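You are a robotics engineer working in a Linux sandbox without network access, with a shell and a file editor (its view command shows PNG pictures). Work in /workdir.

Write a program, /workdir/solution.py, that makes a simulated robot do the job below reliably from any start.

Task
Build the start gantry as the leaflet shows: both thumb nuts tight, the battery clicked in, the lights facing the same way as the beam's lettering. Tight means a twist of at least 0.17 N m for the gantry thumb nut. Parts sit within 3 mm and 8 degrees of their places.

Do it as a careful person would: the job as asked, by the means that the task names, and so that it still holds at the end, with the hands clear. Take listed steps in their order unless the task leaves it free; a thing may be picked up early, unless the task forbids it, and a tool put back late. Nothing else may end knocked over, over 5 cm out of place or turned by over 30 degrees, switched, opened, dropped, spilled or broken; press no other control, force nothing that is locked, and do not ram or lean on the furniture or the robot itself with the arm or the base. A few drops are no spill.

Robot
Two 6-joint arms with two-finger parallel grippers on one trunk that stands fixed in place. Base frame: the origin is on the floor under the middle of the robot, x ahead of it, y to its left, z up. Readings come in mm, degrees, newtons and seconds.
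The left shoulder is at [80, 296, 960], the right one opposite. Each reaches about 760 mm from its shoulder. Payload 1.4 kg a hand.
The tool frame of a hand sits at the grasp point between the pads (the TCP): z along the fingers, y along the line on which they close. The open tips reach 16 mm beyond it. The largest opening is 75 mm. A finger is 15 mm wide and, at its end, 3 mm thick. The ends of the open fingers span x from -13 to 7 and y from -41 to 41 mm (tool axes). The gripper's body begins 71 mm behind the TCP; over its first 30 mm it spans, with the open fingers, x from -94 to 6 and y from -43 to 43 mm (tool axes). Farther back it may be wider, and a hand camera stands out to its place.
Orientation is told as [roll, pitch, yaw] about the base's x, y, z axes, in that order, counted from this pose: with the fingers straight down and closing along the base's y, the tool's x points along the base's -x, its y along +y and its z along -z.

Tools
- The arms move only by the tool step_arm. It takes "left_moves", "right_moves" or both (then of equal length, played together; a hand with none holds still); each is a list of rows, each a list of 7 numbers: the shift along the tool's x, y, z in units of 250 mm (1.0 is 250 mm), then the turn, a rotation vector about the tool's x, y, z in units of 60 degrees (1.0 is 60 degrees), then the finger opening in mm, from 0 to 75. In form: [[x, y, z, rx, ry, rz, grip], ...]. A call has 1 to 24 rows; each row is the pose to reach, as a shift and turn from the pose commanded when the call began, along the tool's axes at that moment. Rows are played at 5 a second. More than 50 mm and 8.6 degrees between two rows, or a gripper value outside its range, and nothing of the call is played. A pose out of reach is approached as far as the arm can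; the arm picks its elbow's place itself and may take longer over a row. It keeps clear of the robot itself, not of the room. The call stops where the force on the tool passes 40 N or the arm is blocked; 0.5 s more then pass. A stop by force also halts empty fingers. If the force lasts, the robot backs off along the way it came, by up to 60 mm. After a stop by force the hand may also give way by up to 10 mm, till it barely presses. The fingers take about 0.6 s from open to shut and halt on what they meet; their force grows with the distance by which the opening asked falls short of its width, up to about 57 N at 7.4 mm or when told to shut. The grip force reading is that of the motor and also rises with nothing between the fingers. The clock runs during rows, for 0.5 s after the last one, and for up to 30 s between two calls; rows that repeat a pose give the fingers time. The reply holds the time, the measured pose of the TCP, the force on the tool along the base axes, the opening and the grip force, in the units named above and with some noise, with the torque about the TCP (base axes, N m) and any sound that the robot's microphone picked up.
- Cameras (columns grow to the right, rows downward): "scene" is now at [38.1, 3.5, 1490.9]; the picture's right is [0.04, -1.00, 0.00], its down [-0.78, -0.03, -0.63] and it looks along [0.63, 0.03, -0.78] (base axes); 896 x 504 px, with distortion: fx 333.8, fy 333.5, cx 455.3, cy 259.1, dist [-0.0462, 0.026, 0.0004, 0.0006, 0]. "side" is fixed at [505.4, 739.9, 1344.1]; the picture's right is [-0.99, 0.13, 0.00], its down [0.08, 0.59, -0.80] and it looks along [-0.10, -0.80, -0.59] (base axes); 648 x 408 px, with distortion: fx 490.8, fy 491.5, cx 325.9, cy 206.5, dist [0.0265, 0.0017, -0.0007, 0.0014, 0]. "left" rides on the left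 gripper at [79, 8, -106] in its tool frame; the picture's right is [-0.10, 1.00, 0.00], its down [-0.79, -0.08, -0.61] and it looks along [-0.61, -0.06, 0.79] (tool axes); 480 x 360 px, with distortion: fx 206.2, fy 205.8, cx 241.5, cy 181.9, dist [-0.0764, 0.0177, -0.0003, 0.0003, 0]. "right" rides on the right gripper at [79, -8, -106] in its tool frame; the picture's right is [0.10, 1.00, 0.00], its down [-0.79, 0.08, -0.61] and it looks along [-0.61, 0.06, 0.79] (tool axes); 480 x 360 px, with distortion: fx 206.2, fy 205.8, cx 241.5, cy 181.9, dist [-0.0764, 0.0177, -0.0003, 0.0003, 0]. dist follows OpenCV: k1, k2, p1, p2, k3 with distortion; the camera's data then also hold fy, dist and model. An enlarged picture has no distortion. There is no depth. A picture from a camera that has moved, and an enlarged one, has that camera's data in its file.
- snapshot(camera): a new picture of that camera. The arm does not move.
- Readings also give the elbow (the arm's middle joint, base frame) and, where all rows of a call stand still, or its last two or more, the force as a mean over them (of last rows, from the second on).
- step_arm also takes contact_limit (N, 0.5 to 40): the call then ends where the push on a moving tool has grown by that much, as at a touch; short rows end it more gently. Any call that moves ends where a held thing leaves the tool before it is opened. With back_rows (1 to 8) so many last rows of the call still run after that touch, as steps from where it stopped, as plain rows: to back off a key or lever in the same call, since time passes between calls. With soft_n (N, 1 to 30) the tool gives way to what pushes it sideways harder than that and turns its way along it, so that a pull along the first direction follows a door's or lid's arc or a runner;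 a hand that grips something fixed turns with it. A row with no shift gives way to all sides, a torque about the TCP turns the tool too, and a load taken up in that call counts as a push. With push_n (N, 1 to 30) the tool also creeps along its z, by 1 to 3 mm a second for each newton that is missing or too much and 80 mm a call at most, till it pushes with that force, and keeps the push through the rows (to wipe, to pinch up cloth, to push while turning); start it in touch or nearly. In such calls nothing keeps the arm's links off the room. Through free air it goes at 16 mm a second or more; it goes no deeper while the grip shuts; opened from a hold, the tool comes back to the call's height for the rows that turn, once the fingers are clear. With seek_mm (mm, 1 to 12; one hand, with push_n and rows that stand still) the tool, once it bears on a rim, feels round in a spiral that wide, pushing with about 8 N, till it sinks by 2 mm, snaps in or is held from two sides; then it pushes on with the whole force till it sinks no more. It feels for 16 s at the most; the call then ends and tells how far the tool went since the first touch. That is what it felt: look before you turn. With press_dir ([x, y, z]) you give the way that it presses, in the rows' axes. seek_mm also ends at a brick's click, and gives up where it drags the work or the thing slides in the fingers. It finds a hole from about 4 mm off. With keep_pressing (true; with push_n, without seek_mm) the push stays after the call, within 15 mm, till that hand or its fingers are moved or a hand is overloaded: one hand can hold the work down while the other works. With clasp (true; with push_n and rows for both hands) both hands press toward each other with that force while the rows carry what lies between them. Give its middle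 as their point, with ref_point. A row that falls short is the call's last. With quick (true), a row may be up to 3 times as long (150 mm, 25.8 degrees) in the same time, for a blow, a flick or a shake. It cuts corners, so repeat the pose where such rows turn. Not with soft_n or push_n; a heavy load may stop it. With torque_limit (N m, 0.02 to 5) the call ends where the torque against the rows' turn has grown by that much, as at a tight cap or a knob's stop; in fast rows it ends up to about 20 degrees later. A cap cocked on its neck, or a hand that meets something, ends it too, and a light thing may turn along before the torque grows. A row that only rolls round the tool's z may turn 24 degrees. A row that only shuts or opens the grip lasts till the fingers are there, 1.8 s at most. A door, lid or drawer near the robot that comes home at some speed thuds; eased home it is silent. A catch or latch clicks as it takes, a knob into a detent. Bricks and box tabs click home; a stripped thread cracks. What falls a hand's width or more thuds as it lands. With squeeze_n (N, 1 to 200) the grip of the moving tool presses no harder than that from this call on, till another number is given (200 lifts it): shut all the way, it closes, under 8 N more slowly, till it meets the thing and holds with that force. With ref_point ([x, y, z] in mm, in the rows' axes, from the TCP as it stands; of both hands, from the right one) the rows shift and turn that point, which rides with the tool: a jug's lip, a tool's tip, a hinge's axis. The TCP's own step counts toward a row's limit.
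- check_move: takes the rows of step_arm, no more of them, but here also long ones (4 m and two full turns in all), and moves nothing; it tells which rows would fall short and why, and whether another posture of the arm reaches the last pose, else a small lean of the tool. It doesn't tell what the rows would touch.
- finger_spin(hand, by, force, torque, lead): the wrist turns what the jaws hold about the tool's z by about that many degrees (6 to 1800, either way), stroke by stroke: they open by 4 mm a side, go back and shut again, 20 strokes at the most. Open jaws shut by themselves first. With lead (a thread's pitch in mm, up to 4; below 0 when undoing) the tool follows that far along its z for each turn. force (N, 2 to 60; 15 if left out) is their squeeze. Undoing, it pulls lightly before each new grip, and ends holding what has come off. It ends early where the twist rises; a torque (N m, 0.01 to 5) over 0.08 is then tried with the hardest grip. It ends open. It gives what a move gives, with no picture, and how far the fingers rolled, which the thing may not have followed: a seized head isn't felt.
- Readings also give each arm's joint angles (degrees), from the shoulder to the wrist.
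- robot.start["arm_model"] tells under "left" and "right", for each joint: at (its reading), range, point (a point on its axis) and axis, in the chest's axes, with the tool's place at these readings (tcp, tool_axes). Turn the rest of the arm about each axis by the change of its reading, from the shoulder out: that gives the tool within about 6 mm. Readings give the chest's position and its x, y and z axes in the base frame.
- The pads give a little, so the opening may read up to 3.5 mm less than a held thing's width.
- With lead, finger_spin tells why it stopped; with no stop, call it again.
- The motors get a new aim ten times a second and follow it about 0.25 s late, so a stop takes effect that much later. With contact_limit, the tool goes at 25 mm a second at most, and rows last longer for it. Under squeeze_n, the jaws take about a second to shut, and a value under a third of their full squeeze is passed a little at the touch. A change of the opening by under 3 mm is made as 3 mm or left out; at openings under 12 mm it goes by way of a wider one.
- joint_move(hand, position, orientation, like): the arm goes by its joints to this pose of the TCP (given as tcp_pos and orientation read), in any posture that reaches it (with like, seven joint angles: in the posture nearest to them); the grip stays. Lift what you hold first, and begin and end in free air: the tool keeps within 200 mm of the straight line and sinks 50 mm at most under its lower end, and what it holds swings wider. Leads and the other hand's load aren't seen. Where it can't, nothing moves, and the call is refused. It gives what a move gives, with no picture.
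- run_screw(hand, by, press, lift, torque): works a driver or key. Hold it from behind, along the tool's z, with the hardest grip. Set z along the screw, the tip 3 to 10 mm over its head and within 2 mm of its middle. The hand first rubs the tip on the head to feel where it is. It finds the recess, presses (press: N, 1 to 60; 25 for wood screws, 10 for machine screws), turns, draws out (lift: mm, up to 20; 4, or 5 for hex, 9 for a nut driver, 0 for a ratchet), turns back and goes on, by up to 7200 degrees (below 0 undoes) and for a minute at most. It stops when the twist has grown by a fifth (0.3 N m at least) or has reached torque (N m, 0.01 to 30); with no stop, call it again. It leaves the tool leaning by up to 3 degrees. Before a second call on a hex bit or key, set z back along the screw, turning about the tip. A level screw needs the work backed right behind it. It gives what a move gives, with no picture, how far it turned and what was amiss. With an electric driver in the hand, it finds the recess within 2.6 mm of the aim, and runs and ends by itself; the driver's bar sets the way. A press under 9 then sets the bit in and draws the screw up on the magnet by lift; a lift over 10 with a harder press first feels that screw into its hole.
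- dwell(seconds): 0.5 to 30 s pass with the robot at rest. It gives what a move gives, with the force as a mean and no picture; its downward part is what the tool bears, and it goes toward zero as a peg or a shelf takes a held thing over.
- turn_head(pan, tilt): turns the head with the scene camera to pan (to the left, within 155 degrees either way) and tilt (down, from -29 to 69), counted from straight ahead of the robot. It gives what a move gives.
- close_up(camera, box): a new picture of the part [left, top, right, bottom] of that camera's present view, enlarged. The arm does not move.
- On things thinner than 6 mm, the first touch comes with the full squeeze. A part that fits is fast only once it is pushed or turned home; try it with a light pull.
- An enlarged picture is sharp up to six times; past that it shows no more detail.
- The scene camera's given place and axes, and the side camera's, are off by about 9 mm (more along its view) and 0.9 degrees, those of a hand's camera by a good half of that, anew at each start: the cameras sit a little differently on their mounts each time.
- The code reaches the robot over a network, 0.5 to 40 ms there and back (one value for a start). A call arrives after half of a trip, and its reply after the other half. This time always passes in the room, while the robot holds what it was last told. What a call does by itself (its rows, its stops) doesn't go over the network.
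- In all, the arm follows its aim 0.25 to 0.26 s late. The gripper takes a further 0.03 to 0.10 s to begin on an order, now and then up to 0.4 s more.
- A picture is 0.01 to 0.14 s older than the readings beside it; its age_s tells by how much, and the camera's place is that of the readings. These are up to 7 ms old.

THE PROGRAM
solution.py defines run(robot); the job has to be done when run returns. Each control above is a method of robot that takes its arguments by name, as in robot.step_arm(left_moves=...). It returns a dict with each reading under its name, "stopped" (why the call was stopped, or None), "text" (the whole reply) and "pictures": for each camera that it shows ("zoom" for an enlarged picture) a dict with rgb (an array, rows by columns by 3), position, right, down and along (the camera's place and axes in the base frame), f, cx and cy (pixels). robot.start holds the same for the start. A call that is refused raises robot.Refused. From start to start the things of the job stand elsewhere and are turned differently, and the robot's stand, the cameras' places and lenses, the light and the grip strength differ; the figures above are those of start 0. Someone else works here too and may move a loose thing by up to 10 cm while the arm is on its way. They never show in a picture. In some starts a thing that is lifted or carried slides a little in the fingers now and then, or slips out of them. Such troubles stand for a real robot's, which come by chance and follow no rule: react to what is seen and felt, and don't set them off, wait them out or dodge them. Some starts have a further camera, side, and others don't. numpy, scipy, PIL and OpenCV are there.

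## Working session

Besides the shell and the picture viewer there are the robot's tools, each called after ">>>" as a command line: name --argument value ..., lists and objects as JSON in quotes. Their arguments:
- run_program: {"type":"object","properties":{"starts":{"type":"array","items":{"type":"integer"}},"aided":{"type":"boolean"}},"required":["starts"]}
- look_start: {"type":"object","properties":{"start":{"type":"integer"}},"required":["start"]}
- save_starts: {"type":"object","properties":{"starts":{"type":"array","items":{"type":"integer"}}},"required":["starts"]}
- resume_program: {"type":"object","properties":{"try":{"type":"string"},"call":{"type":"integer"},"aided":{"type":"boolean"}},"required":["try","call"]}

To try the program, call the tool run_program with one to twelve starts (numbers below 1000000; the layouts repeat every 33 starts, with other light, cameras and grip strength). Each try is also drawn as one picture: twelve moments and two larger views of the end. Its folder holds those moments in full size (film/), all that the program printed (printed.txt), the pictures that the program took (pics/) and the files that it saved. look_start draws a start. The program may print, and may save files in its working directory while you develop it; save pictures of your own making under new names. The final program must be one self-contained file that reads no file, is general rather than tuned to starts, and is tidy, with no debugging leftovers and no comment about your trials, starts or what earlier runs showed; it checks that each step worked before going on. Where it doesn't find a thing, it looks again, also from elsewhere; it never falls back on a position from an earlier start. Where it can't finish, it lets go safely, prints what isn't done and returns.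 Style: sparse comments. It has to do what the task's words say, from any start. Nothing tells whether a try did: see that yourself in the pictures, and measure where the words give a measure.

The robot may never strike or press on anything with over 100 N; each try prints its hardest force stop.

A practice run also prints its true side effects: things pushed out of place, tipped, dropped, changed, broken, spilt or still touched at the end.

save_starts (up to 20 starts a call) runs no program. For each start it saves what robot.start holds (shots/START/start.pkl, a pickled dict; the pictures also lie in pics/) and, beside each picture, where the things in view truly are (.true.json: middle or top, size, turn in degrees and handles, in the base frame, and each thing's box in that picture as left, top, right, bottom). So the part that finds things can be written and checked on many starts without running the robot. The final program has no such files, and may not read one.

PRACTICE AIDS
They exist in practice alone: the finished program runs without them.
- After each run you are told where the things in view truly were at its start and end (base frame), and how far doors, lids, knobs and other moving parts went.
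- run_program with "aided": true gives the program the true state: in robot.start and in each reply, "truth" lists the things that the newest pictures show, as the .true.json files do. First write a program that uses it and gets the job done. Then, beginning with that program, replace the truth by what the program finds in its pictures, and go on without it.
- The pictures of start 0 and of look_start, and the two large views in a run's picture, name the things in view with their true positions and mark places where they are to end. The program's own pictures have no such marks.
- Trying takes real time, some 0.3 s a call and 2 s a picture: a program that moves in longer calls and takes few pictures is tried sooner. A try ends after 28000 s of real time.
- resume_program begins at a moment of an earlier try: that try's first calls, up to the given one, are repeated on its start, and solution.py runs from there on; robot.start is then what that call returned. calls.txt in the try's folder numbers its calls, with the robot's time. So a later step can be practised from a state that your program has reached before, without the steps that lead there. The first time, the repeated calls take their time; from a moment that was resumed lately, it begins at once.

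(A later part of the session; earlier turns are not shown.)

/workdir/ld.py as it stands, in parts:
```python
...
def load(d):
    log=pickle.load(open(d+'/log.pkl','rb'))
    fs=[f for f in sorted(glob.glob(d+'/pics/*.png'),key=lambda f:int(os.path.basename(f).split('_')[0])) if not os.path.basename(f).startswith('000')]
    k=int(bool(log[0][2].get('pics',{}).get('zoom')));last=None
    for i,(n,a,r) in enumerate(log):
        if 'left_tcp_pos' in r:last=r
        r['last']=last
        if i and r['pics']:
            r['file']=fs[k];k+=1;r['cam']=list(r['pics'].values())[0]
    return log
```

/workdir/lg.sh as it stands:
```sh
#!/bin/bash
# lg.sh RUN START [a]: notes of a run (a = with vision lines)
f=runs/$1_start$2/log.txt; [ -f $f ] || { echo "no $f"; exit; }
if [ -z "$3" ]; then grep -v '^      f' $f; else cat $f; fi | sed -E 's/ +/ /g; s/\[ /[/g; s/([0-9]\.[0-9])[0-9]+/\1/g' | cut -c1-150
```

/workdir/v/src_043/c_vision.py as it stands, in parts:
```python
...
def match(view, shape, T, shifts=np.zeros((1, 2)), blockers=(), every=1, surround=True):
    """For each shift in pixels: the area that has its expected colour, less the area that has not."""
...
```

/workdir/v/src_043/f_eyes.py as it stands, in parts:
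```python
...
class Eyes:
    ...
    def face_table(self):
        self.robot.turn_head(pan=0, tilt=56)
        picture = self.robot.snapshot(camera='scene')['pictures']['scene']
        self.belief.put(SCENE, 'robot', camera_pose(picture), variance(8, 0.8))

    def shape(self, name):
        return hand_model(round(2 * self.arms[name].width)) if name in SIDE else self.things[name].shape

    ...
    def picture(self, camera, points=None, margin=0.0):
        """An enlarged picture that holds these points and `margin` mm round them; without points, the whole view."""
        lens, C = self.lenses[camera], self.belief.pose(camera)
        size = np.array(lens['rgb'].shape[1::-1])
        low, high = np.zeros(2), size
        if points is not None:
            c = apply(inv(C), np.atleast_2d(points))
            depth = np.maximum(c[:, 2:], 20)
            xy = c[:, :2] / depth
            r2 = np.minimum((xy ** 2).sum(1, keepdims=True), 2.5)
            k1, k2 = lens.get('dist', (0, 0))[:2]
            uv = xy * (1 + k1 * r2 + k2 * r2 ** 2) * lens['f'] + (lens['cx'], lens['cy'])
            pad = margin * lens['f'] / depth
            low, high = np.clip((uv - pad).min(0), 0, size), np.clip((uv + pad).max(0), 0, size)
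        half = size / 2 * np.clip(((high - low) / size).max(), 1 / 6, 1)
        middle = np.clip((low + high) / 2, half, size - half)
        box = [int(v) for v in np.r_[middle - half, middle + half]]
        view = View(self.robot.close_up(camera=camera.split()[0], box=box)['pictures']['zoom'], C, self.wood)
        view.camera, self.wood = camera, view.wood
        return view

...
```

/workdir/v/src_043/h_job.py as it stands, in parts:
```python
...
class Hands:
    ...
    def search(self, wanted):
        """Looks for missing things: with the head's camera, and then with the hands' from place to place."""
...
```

View /workdir/runs/044_start279/film.png

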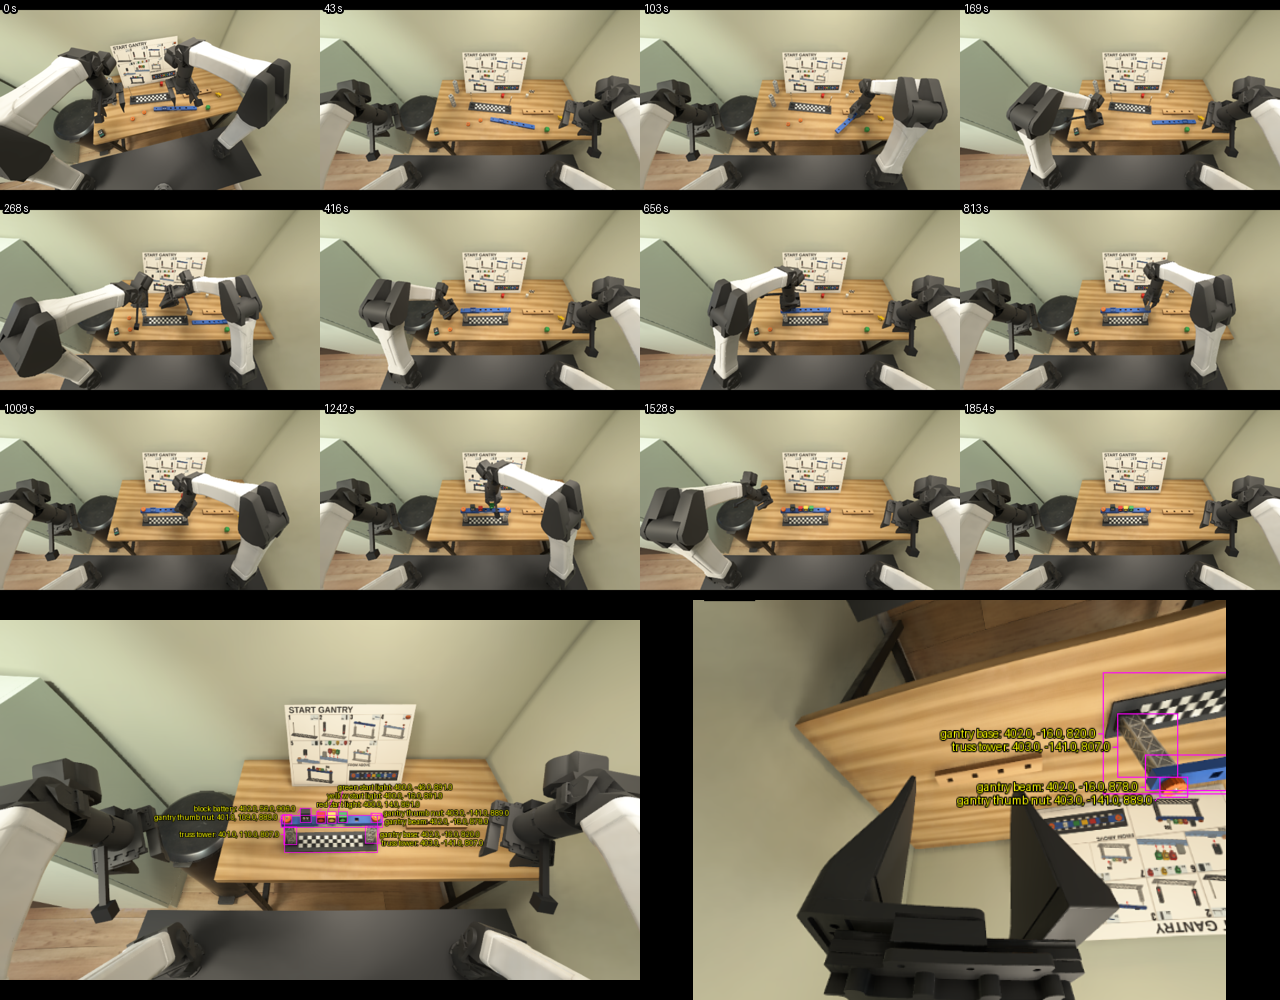

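View /workdir/runs/044_start278/film.png

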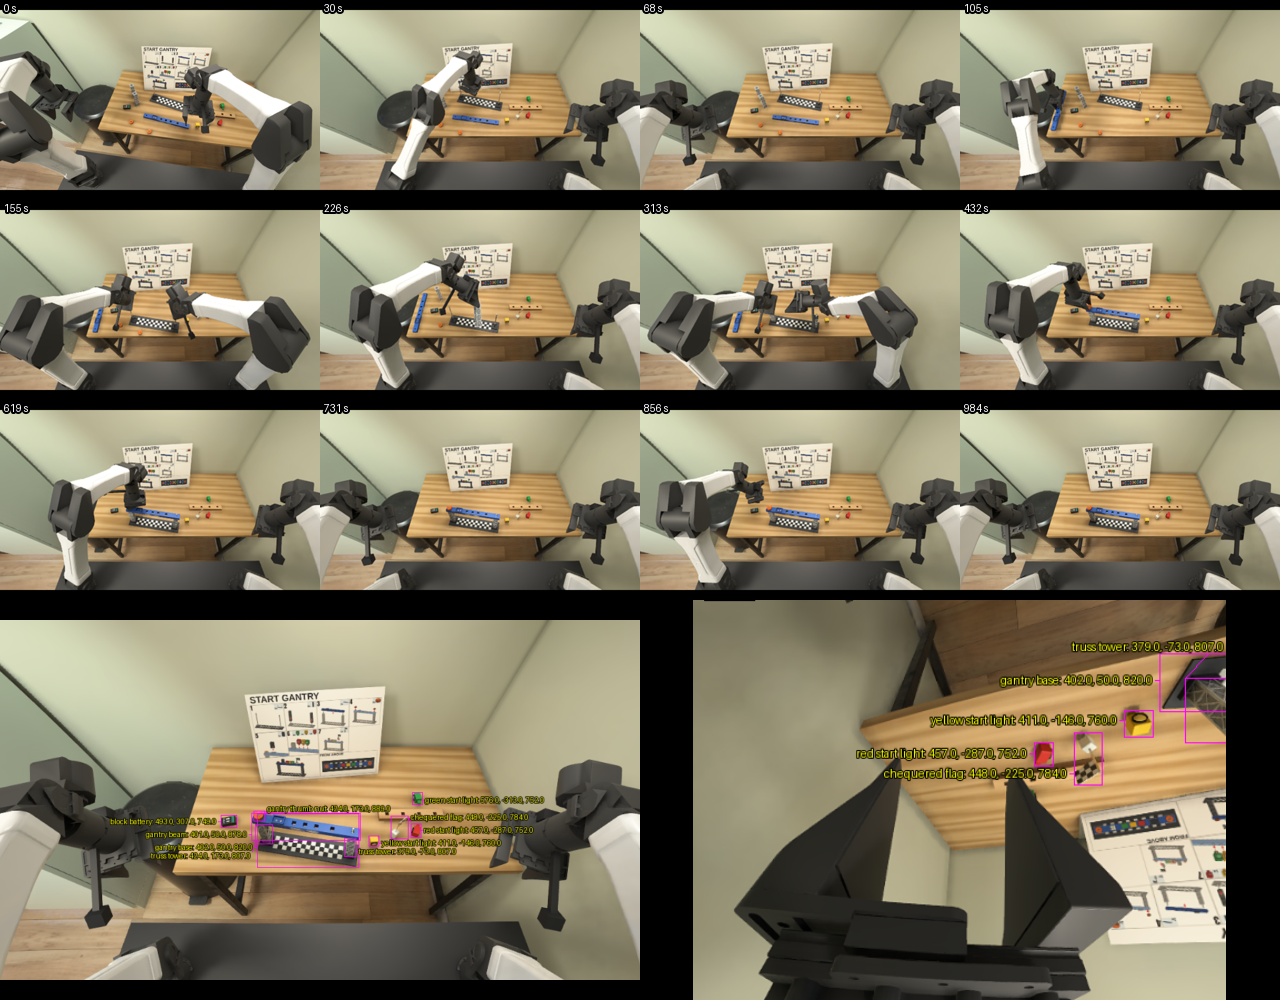

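```bash
cd /workdir; ls runs/044_start279/pics | tail -4; cat runs/044_start279/pics/$(ls runs/044_start279/pics | grep json | tail -1) | head -c 700; echo; for s in 278 279 292; do echo "## $s"; awk '{k=$4; if(k==p){n++}else{if(p!="")printf "%s%s@%d ", substr(p,1,2)substr(p,6,1), (n>1?"x"n:""), t; p=k;n=1;t=$2}}END{print ""}' runs/044_start$s/calls.txt | wc -c; done; cat mont.py
```

```text
995_zoom.json
995_zoom.png
996_zoom.json
996_zoom.png
{"position": [314.4, 172.1, 1035.8], "right": [-0.8104, 0.066, -0.5822], "down": [0.3319, 0.8707, -0.3632], "along": [0.483, -0.4875, -0.7274], "f": 343.4, "cx": 204.1, "cy": 260.3, "age_s": 0.099}
## 278
3972
## 279
6413
## 292
2849
import cv2,sys,numpy as np
def mont(files,out,cols=3,crop=None,scale=1):
    ims=[]
    for f in files:
        im=cv2.imread(f) if isinstance(f,str) else f
        if crop: im=im[crop[1]:crop[3],crop[0]:crop[2]]
        if scale!=1: im=cv2.resize(im,None,fx=scale,fy=scale,interpolation=cv2.INTER_AREA if scale<1 else cv2.INTER_CUBIC)
        im=im.copy()
        if isinstance(f,str): cv2.putText(im,f[-40:],(2,12),0,0.4,(0,0,255),1)
        ims.append(im)
    h=max(i.shape[0] for i in ims);w=max(i.shape[1] for i in ims)
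    rows=(len(ims)+cols-1)//cols
    M=np.zeros((rows*h,cols*w,3),np.uint8)
    for k,i in enumerate(ims): M[k//cols*h:k//cols*h+i.shape[0],k%cols*w:k%cols*w+i.shape[1]]=i
    cv2.imwrite(out,M)
if __name__=='__main__':
    cols=int(sys.argv[1]); scale=float(sys.argv[2])
    mont(sys.argv[3:],'v/m.png',cols,None,scale)
```

```bash
cd /workdir; cat > sheet.py <<'E'
import sys,glob,re,cv2,numpy as np,json
def pics(s):
    d=f'runs/{s}'
    calls=[l.split() for l in open(d+'/calls.txt')]
    files={int(re.match(r'(\d+)_',f.split('/')[-1])[1]):f for f in glob.glob(d+'/pics/*.png')}
    shots=[(int(c[0]),float(c[1]),c[3]) for c in calls if c[3] in('snapshot','close_up')]
    return calls,files,shots
if __name__=='__main__':
    calls,files,shots=pics(sys.argv[1]);a,b=float(sys.argv[2]),float(sys.argv[3]);cols=int(sys.argv[4]);W=1800//cols;H=W*3//4
    kind=sys.argv[5] if len(sys.argv)>5 else ''
    print(len(files),len(shots),max(files))
    ims=[]
    for k,(n,t,c) in enumerate(shots):
        if a<=t<=b and k+1 in files and (not kind or re.search(kind,files[k+1])):
            im=cv2.imread(files[k+1]);sc=min(W/im.shape[1],H/im.shape[0]);im=cv2.resize(im,None,fx=sc,fy=sc,interpolation=cv2.INTER_AREA)
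            o=np.zeros((H,W,3),np.uint8);o[:im.shape[0],:im.shape[1]]=im[:H,:W]
            cv2.putText(o,f'{k+1} c{n} t{t:.0f}',(2,14),0,0.5,(0,0,0),3);cv2.putText(o,f'{k+1} c{n} t{t:.0f}',(2,14),0,0.5,(0,255,255),1);ims.append(o)
    ims+=[np.zeros((H,W,3),np.uint8)]*(-len(ims)%cols)
    cv2.imwrite(sys.argv[6] if len(sys.argv)>6 else 'v/m.png',np.vstack([np.hstack(ims[i:i+cols]) for i in range(0,len(ims),cols)]));print(len(ims))
E
python3 sheet.py 044_start279 1285 1440 8 '' v/m1.png; python3 sheet.py 044_start278 335 415 7 '' v/m2.png;  python3 sheet.py 044_start292 690 816 10 '' v/m3.png
```

```text
883 882 1785
56
425 424 945
35
358 357 814
60
```

View /workdir/v/m1.png

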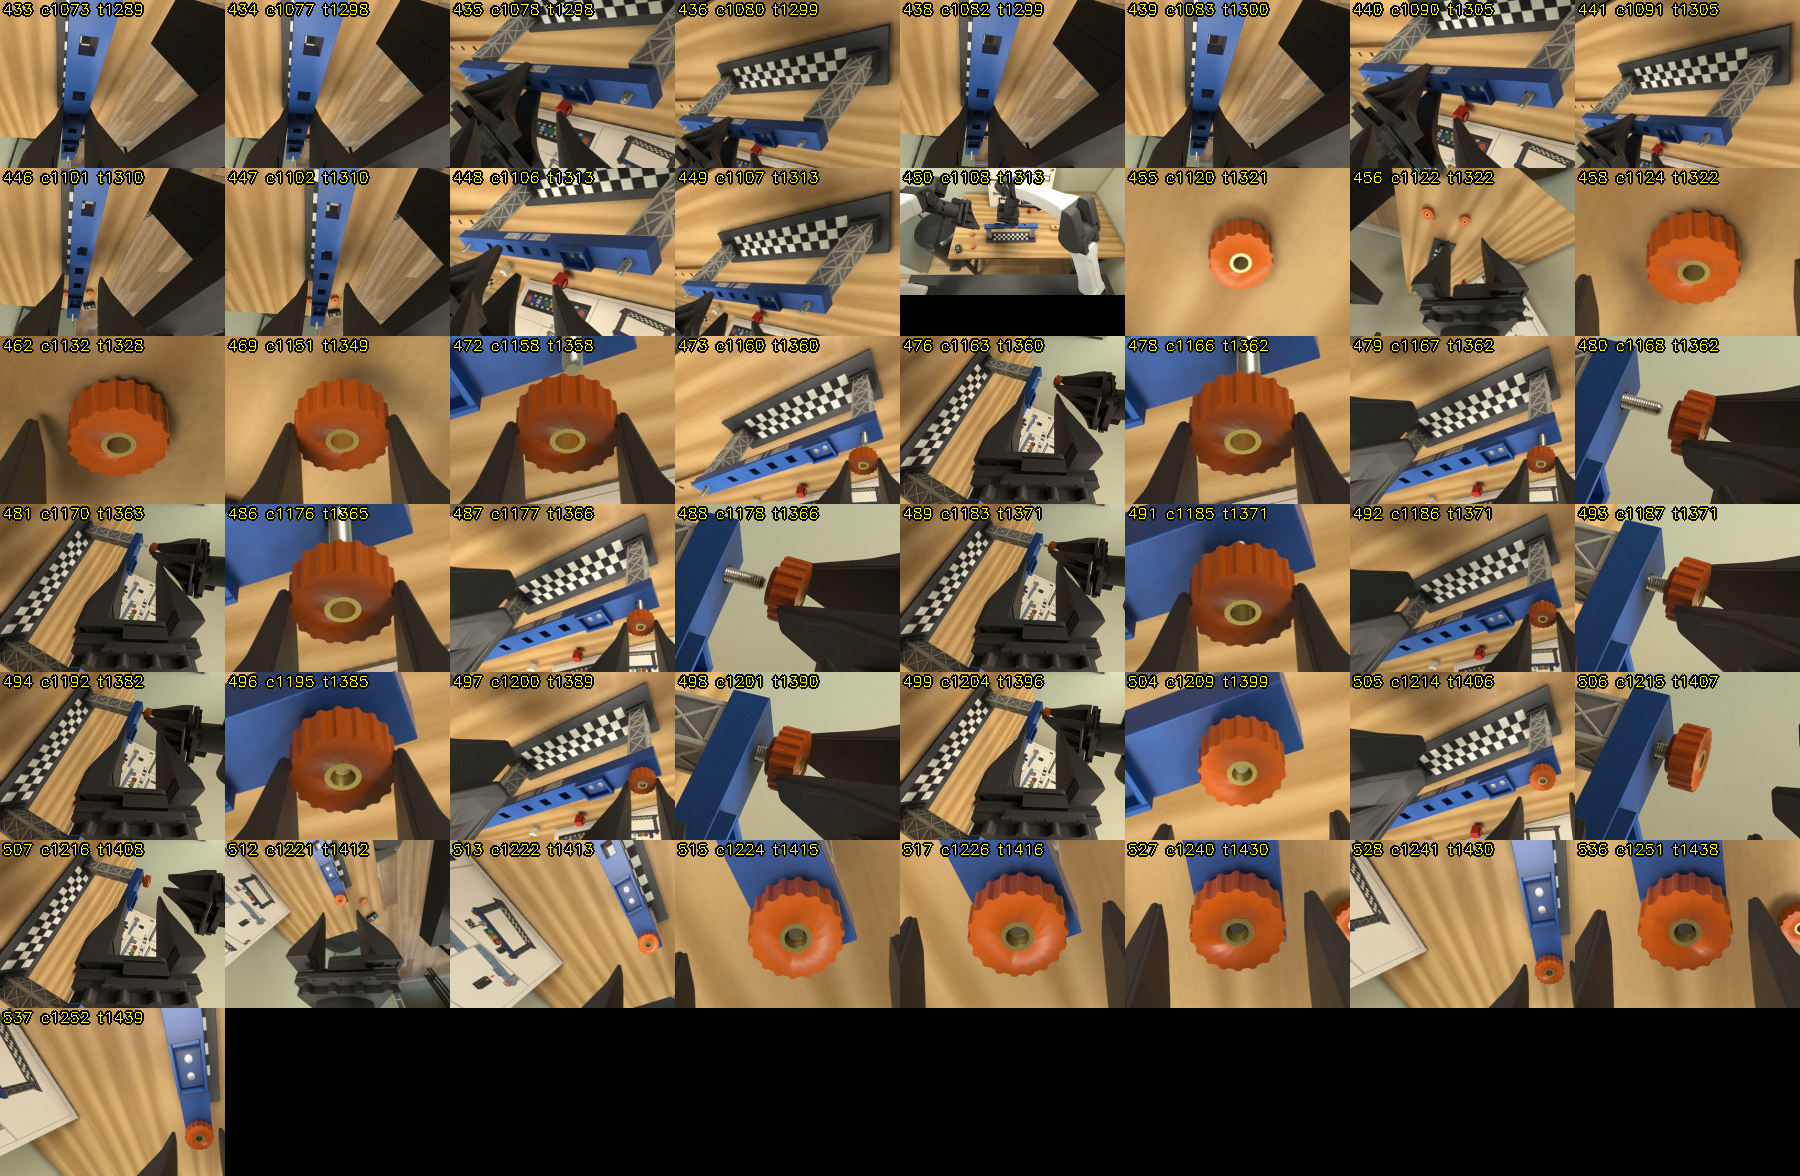

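View /workdir/v/m2.png

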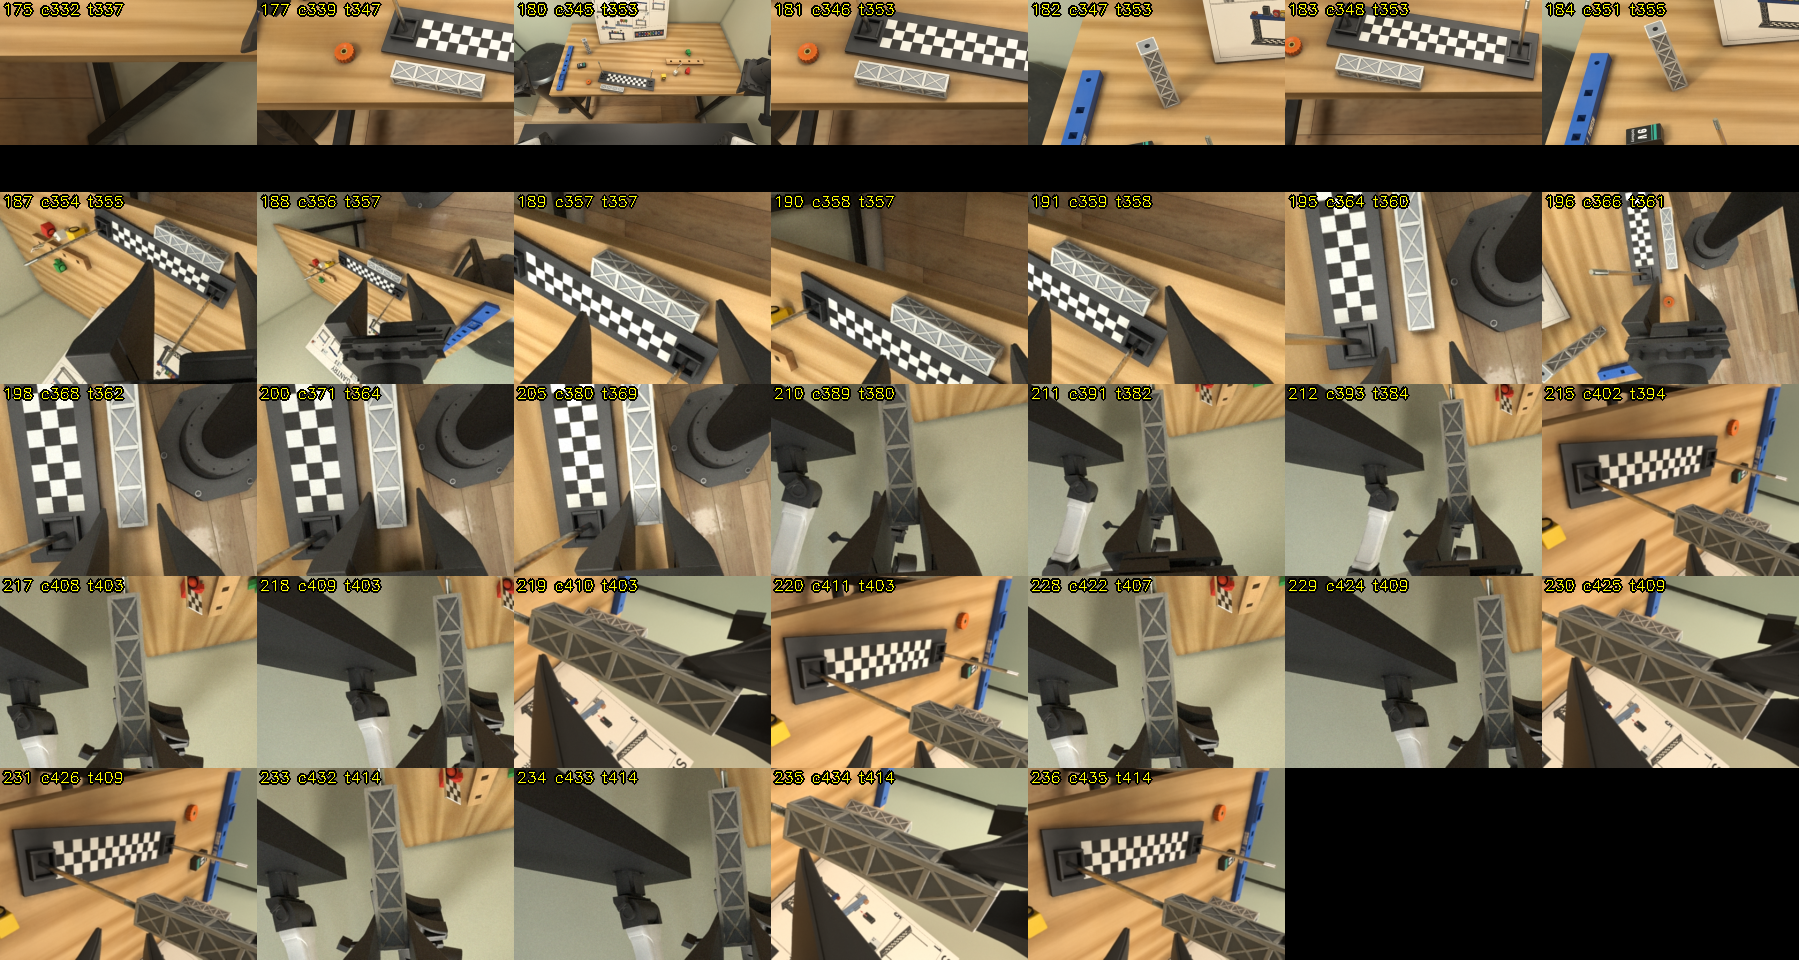

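View /workdir/v/m3.png

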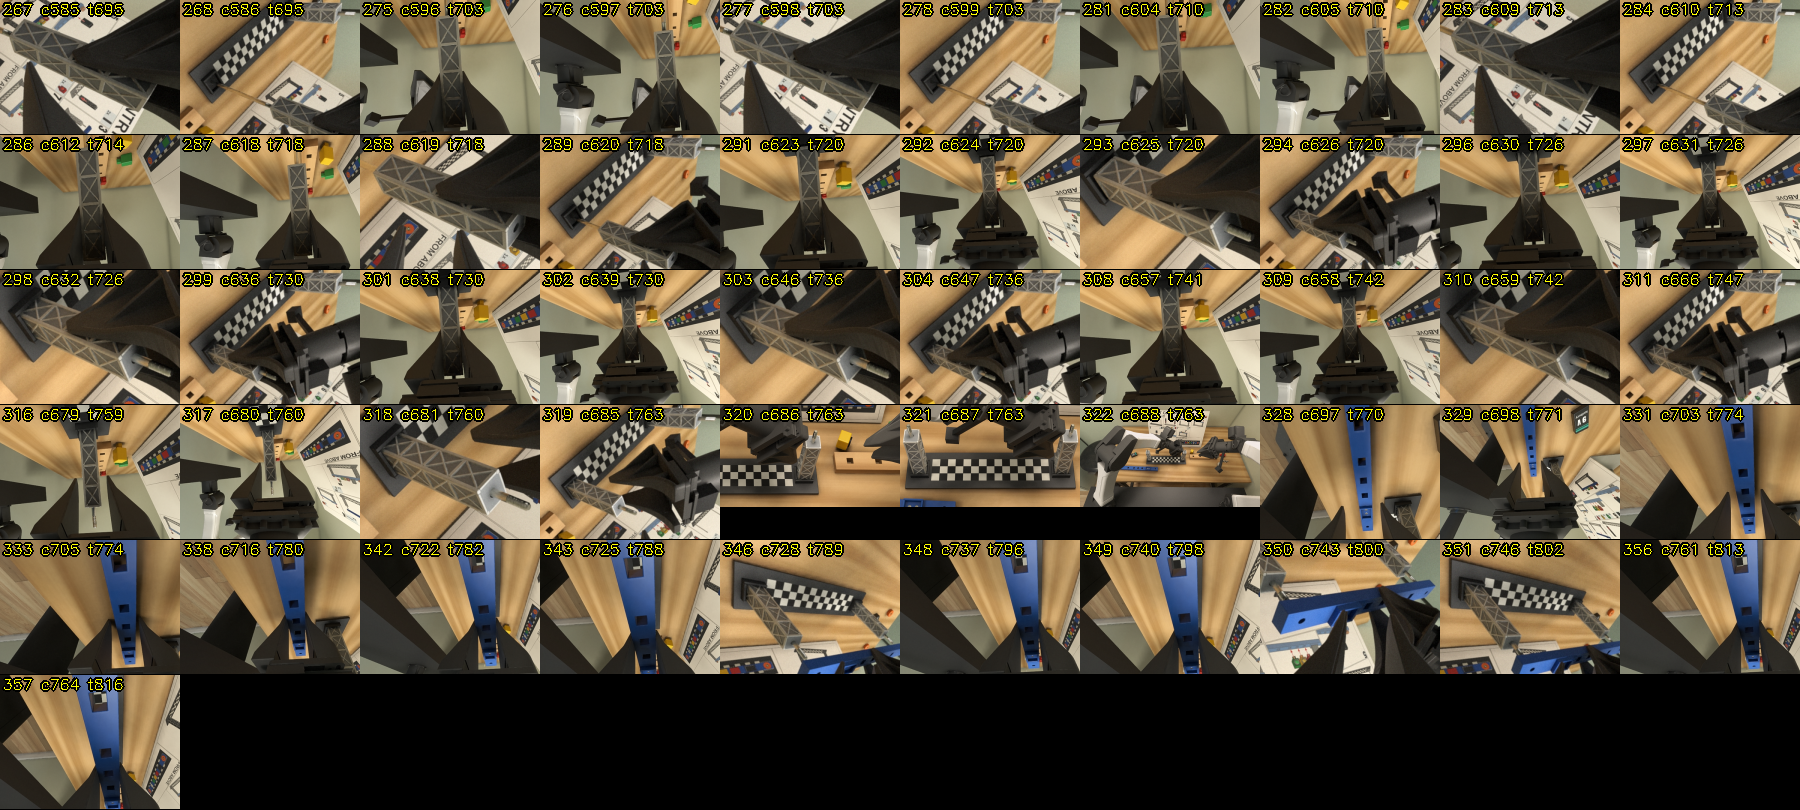

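```bash
cd /workdir; sed -i 's/    print(len(files),len(shots),max(files))/    files=dict(enumerate(files[k] for k in sorted(files)))/' sheet.py; python3 sheet.py 044_start279 1285 1440 8 '' v/m1.png; python3 sheet.py 044_start278 95 200 9 '' v/m2.png;  python3 sheet.py 044_start292 690 816 10 '' v/m3.png
```

```text
112
36
100
```

View /workdir/v/m1.png

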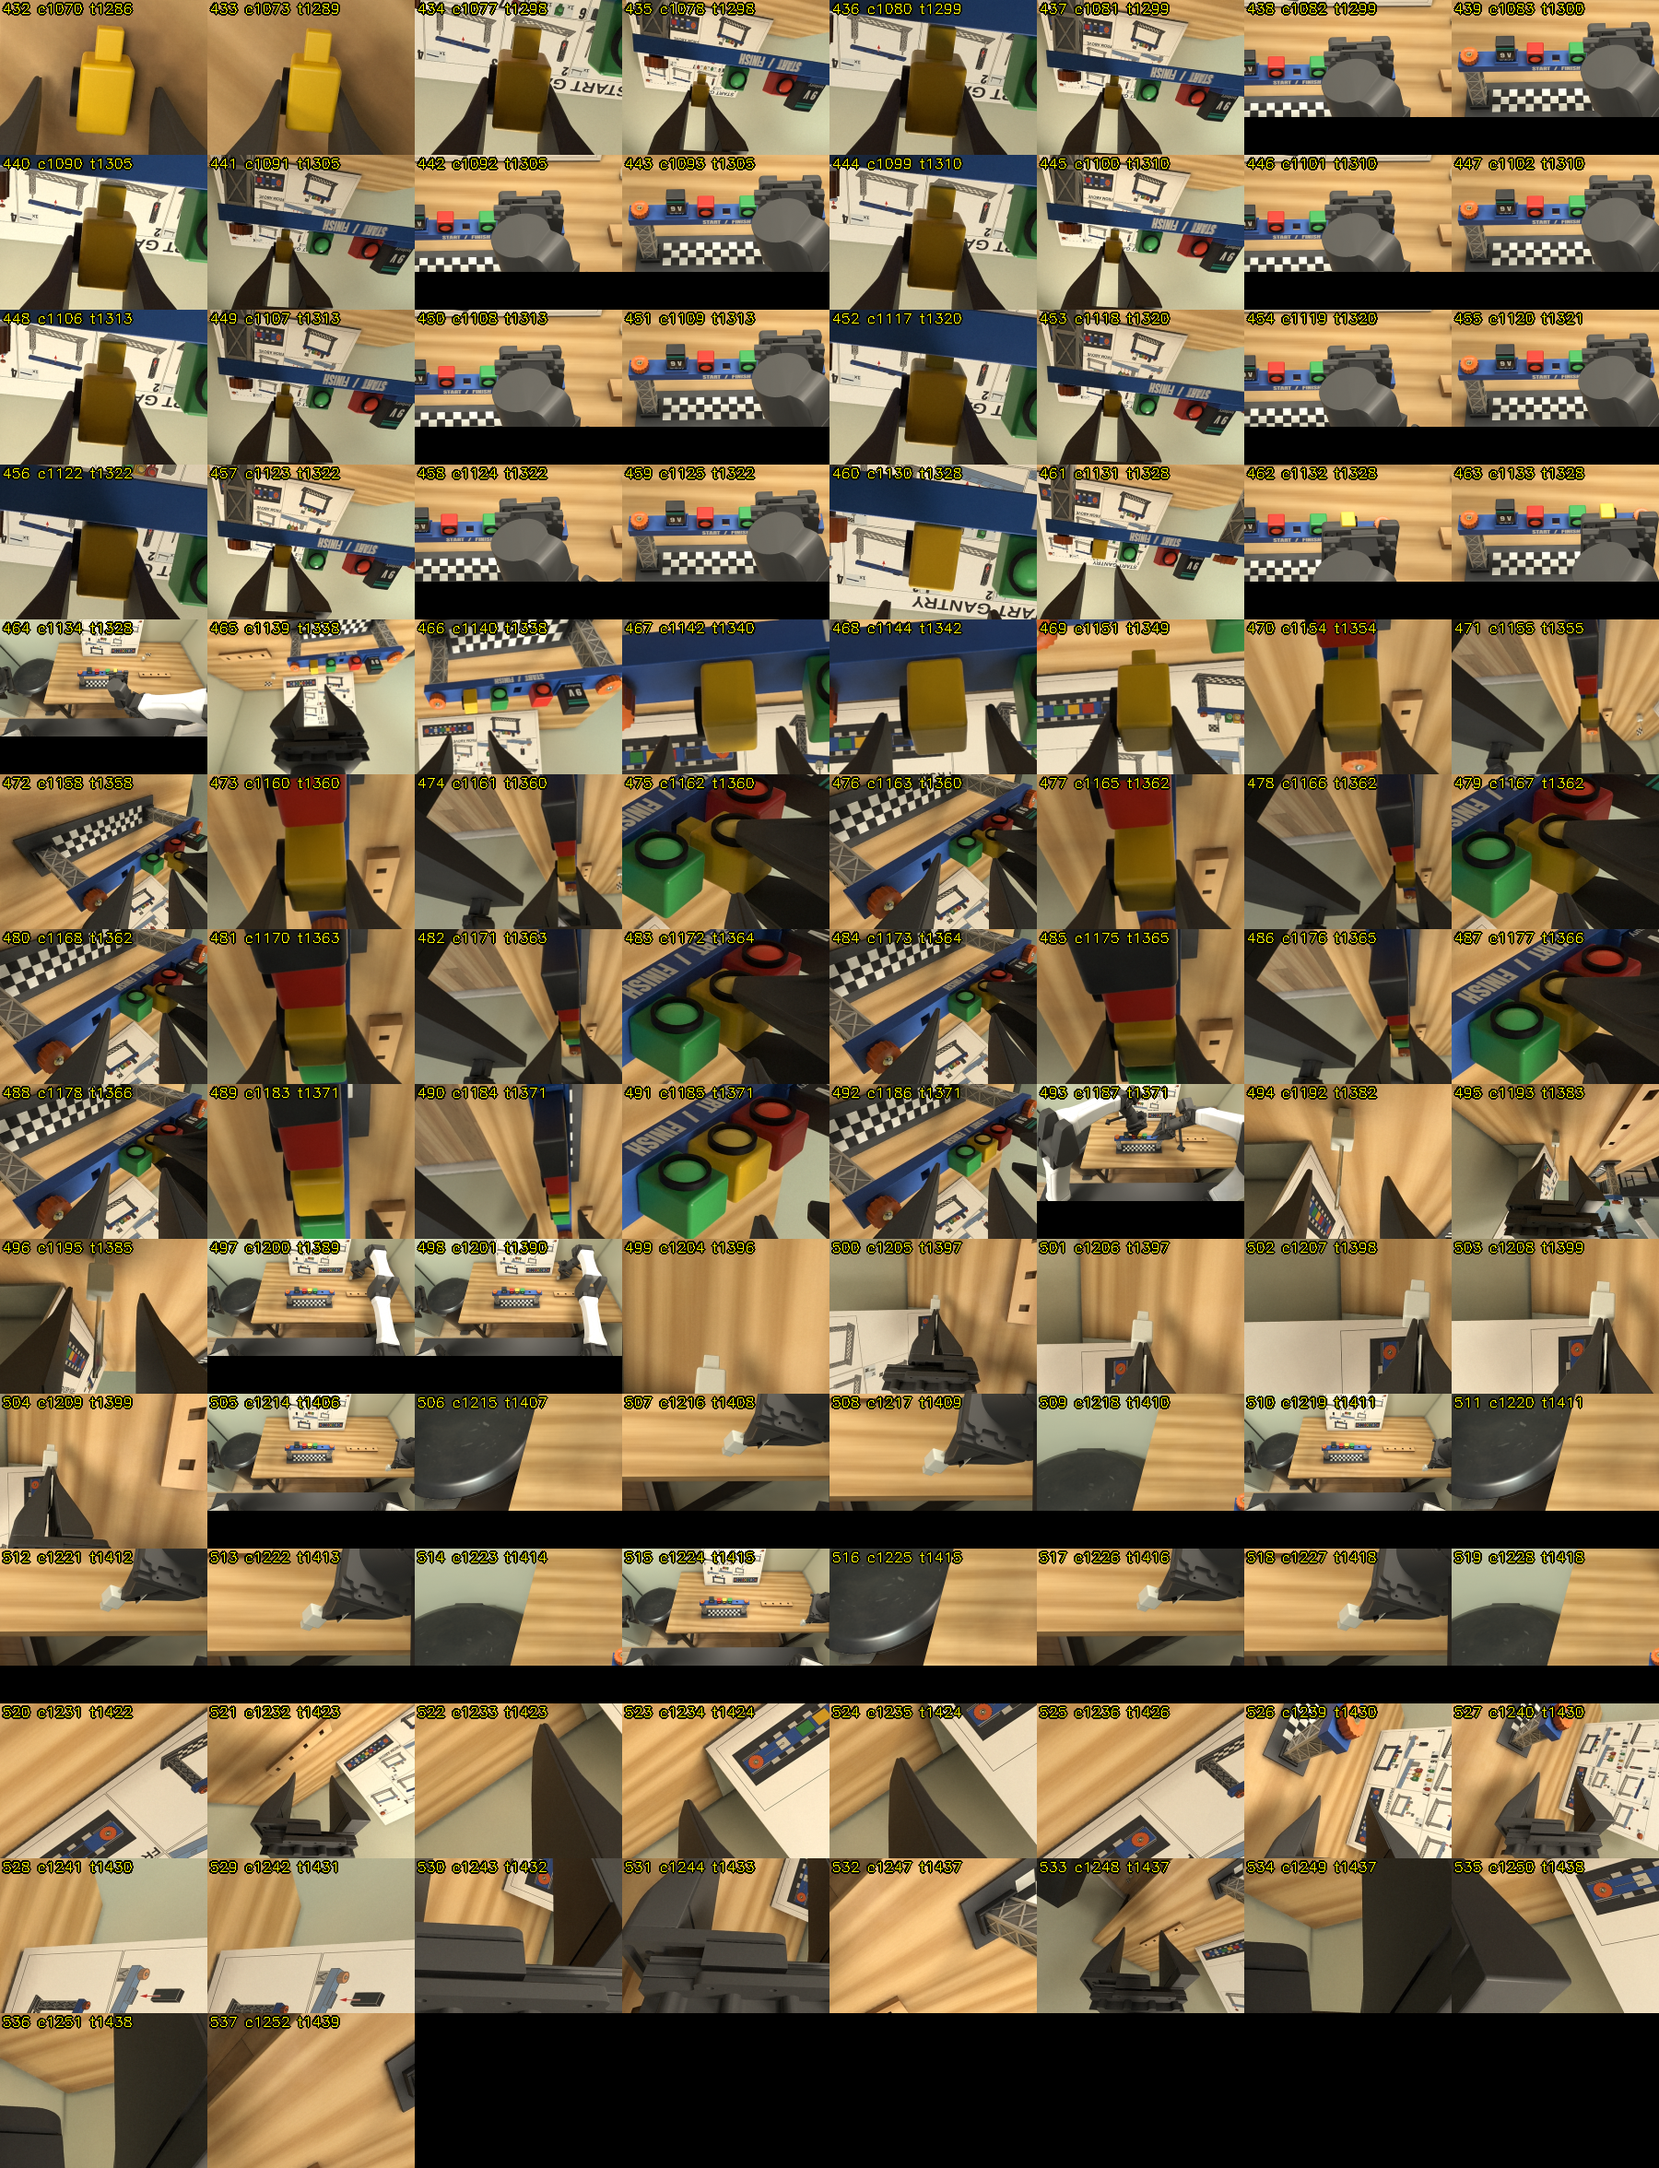

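View /workdir/v/m2.png

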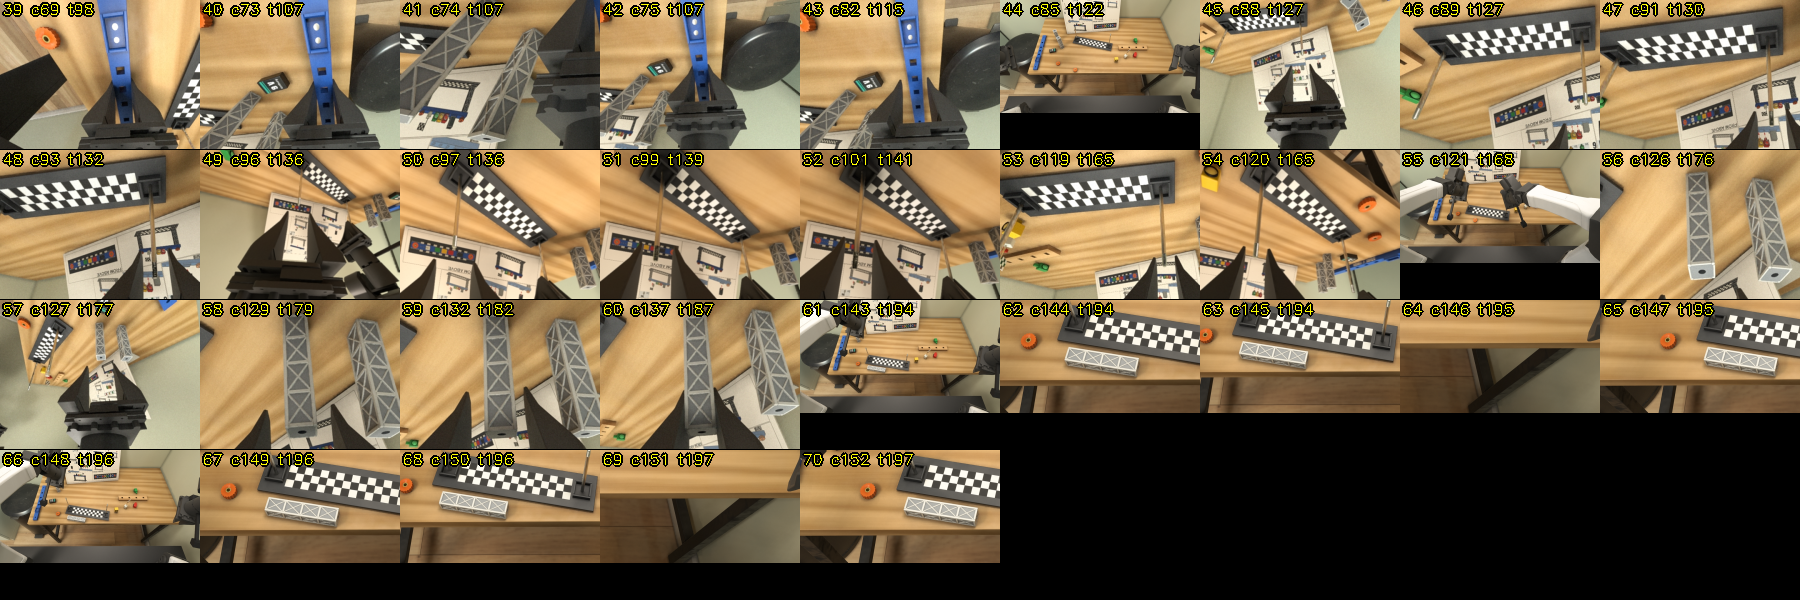

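View /workdir/v/m3.png

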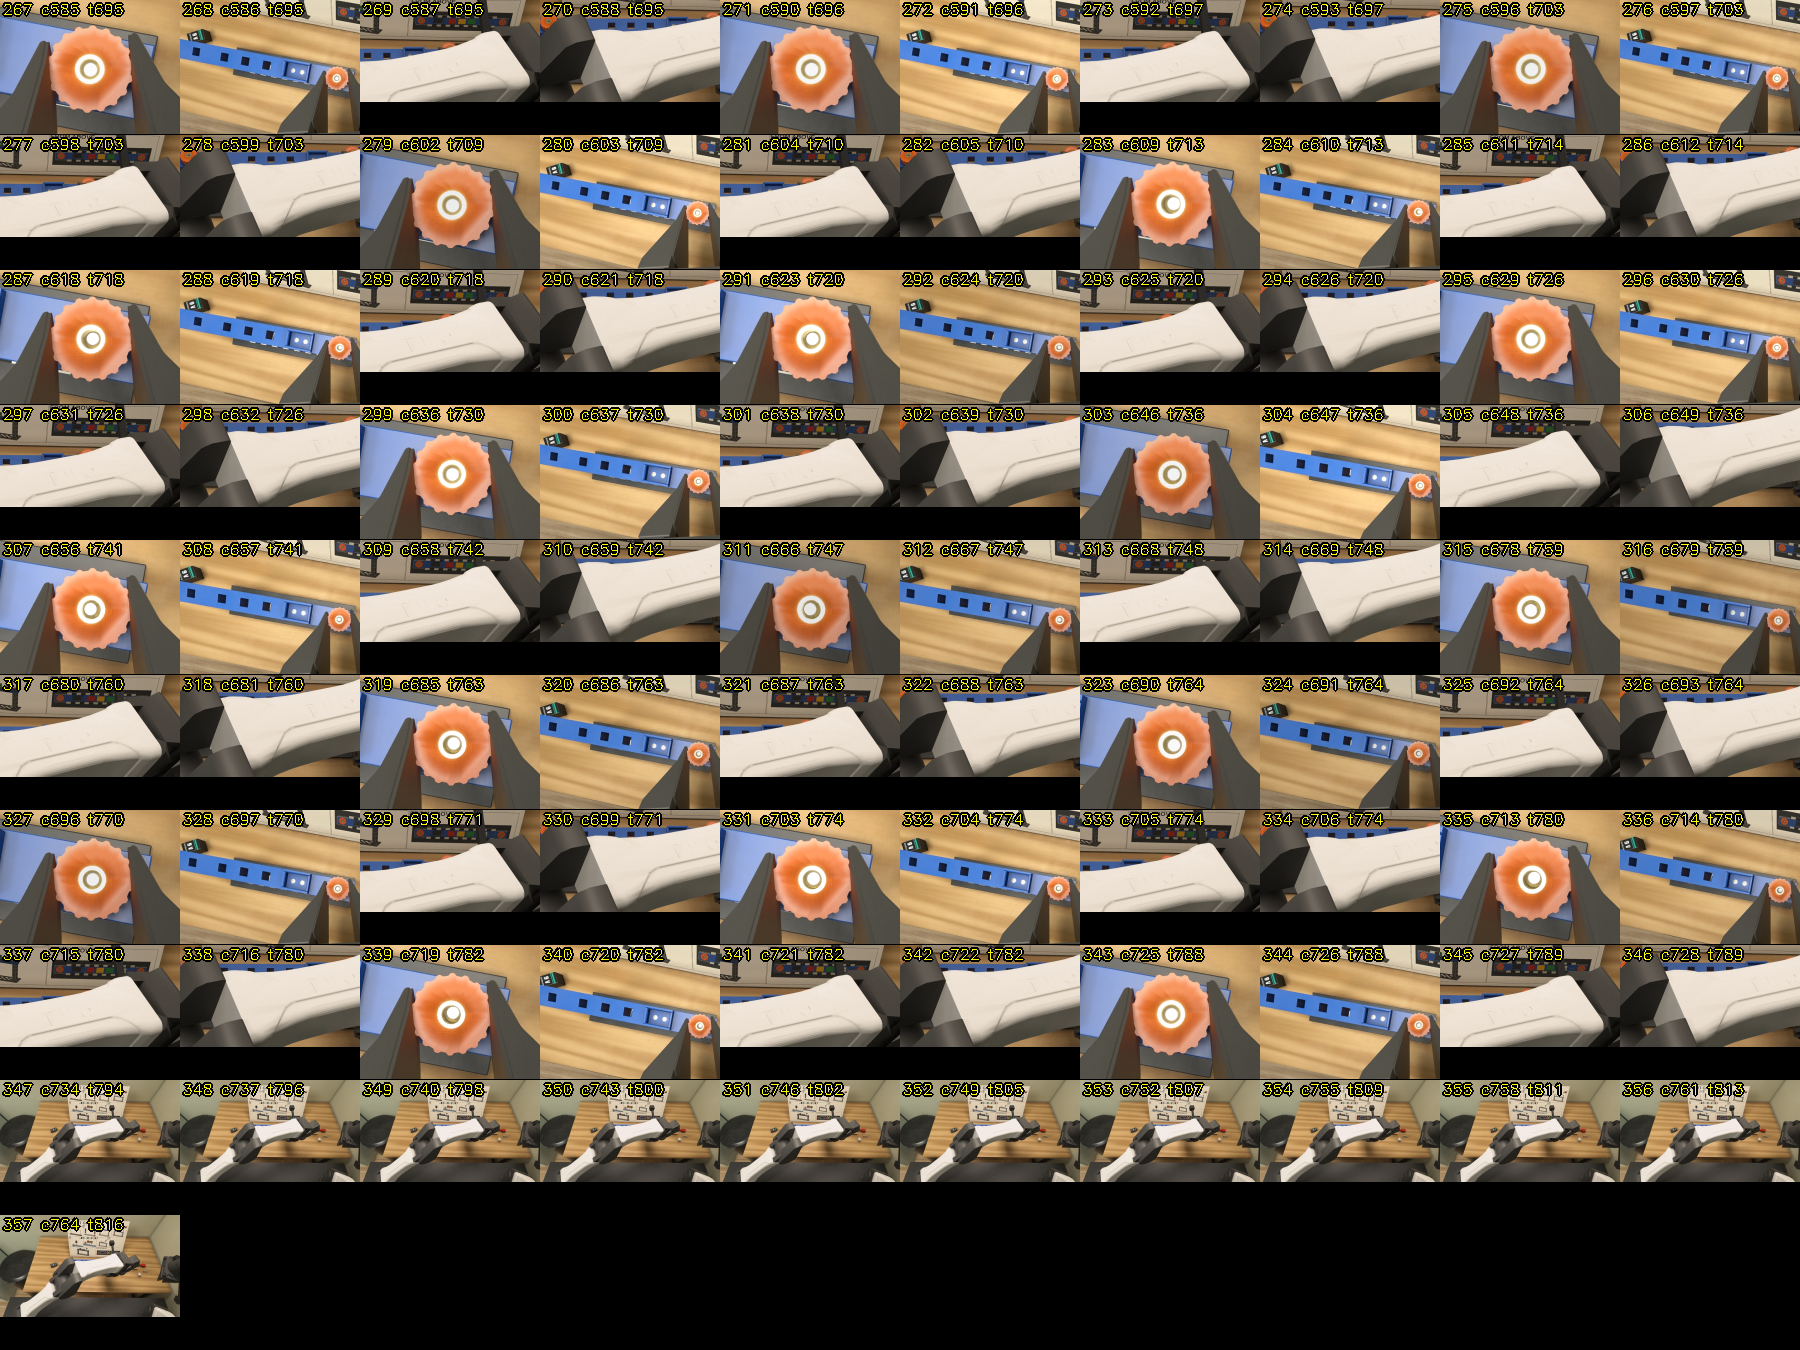

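```bash
cd /workdir; cat > t92.py <<'E'
import glob,re,collections
C=collections.Counter()
for f in sorted(glob.glob('runs/0[34]*_start*/log.txt')):
    L=[l for l in open(f) if not l.startswith('      f')]
    cur=None
    for l in L+['== end']:
        if '==' in l:
            if cur and cur[0]:
                n=sum('enter' in x for x in cur[1]);C[n]+=1
                if n>=3: print(f,cur[0].strip()[:60]);print(''.join('    '+re.sub(r' +',' ',x)[:120].rstrip()+'\n' for x in cur[1] if re.search('enter|felt|press|TROUBLE|seated',x)))
            cur=(l if re.search(r'== insert nut',l) else None,[])
        elif cur: cur[1].append(l)
print(C)
E
./lg.sh 042 256 | grep -n -A22 'insert nut 2' | head -40; python3 t92.py | cut -c1-130 | head -70
```

```text
Counter()
```

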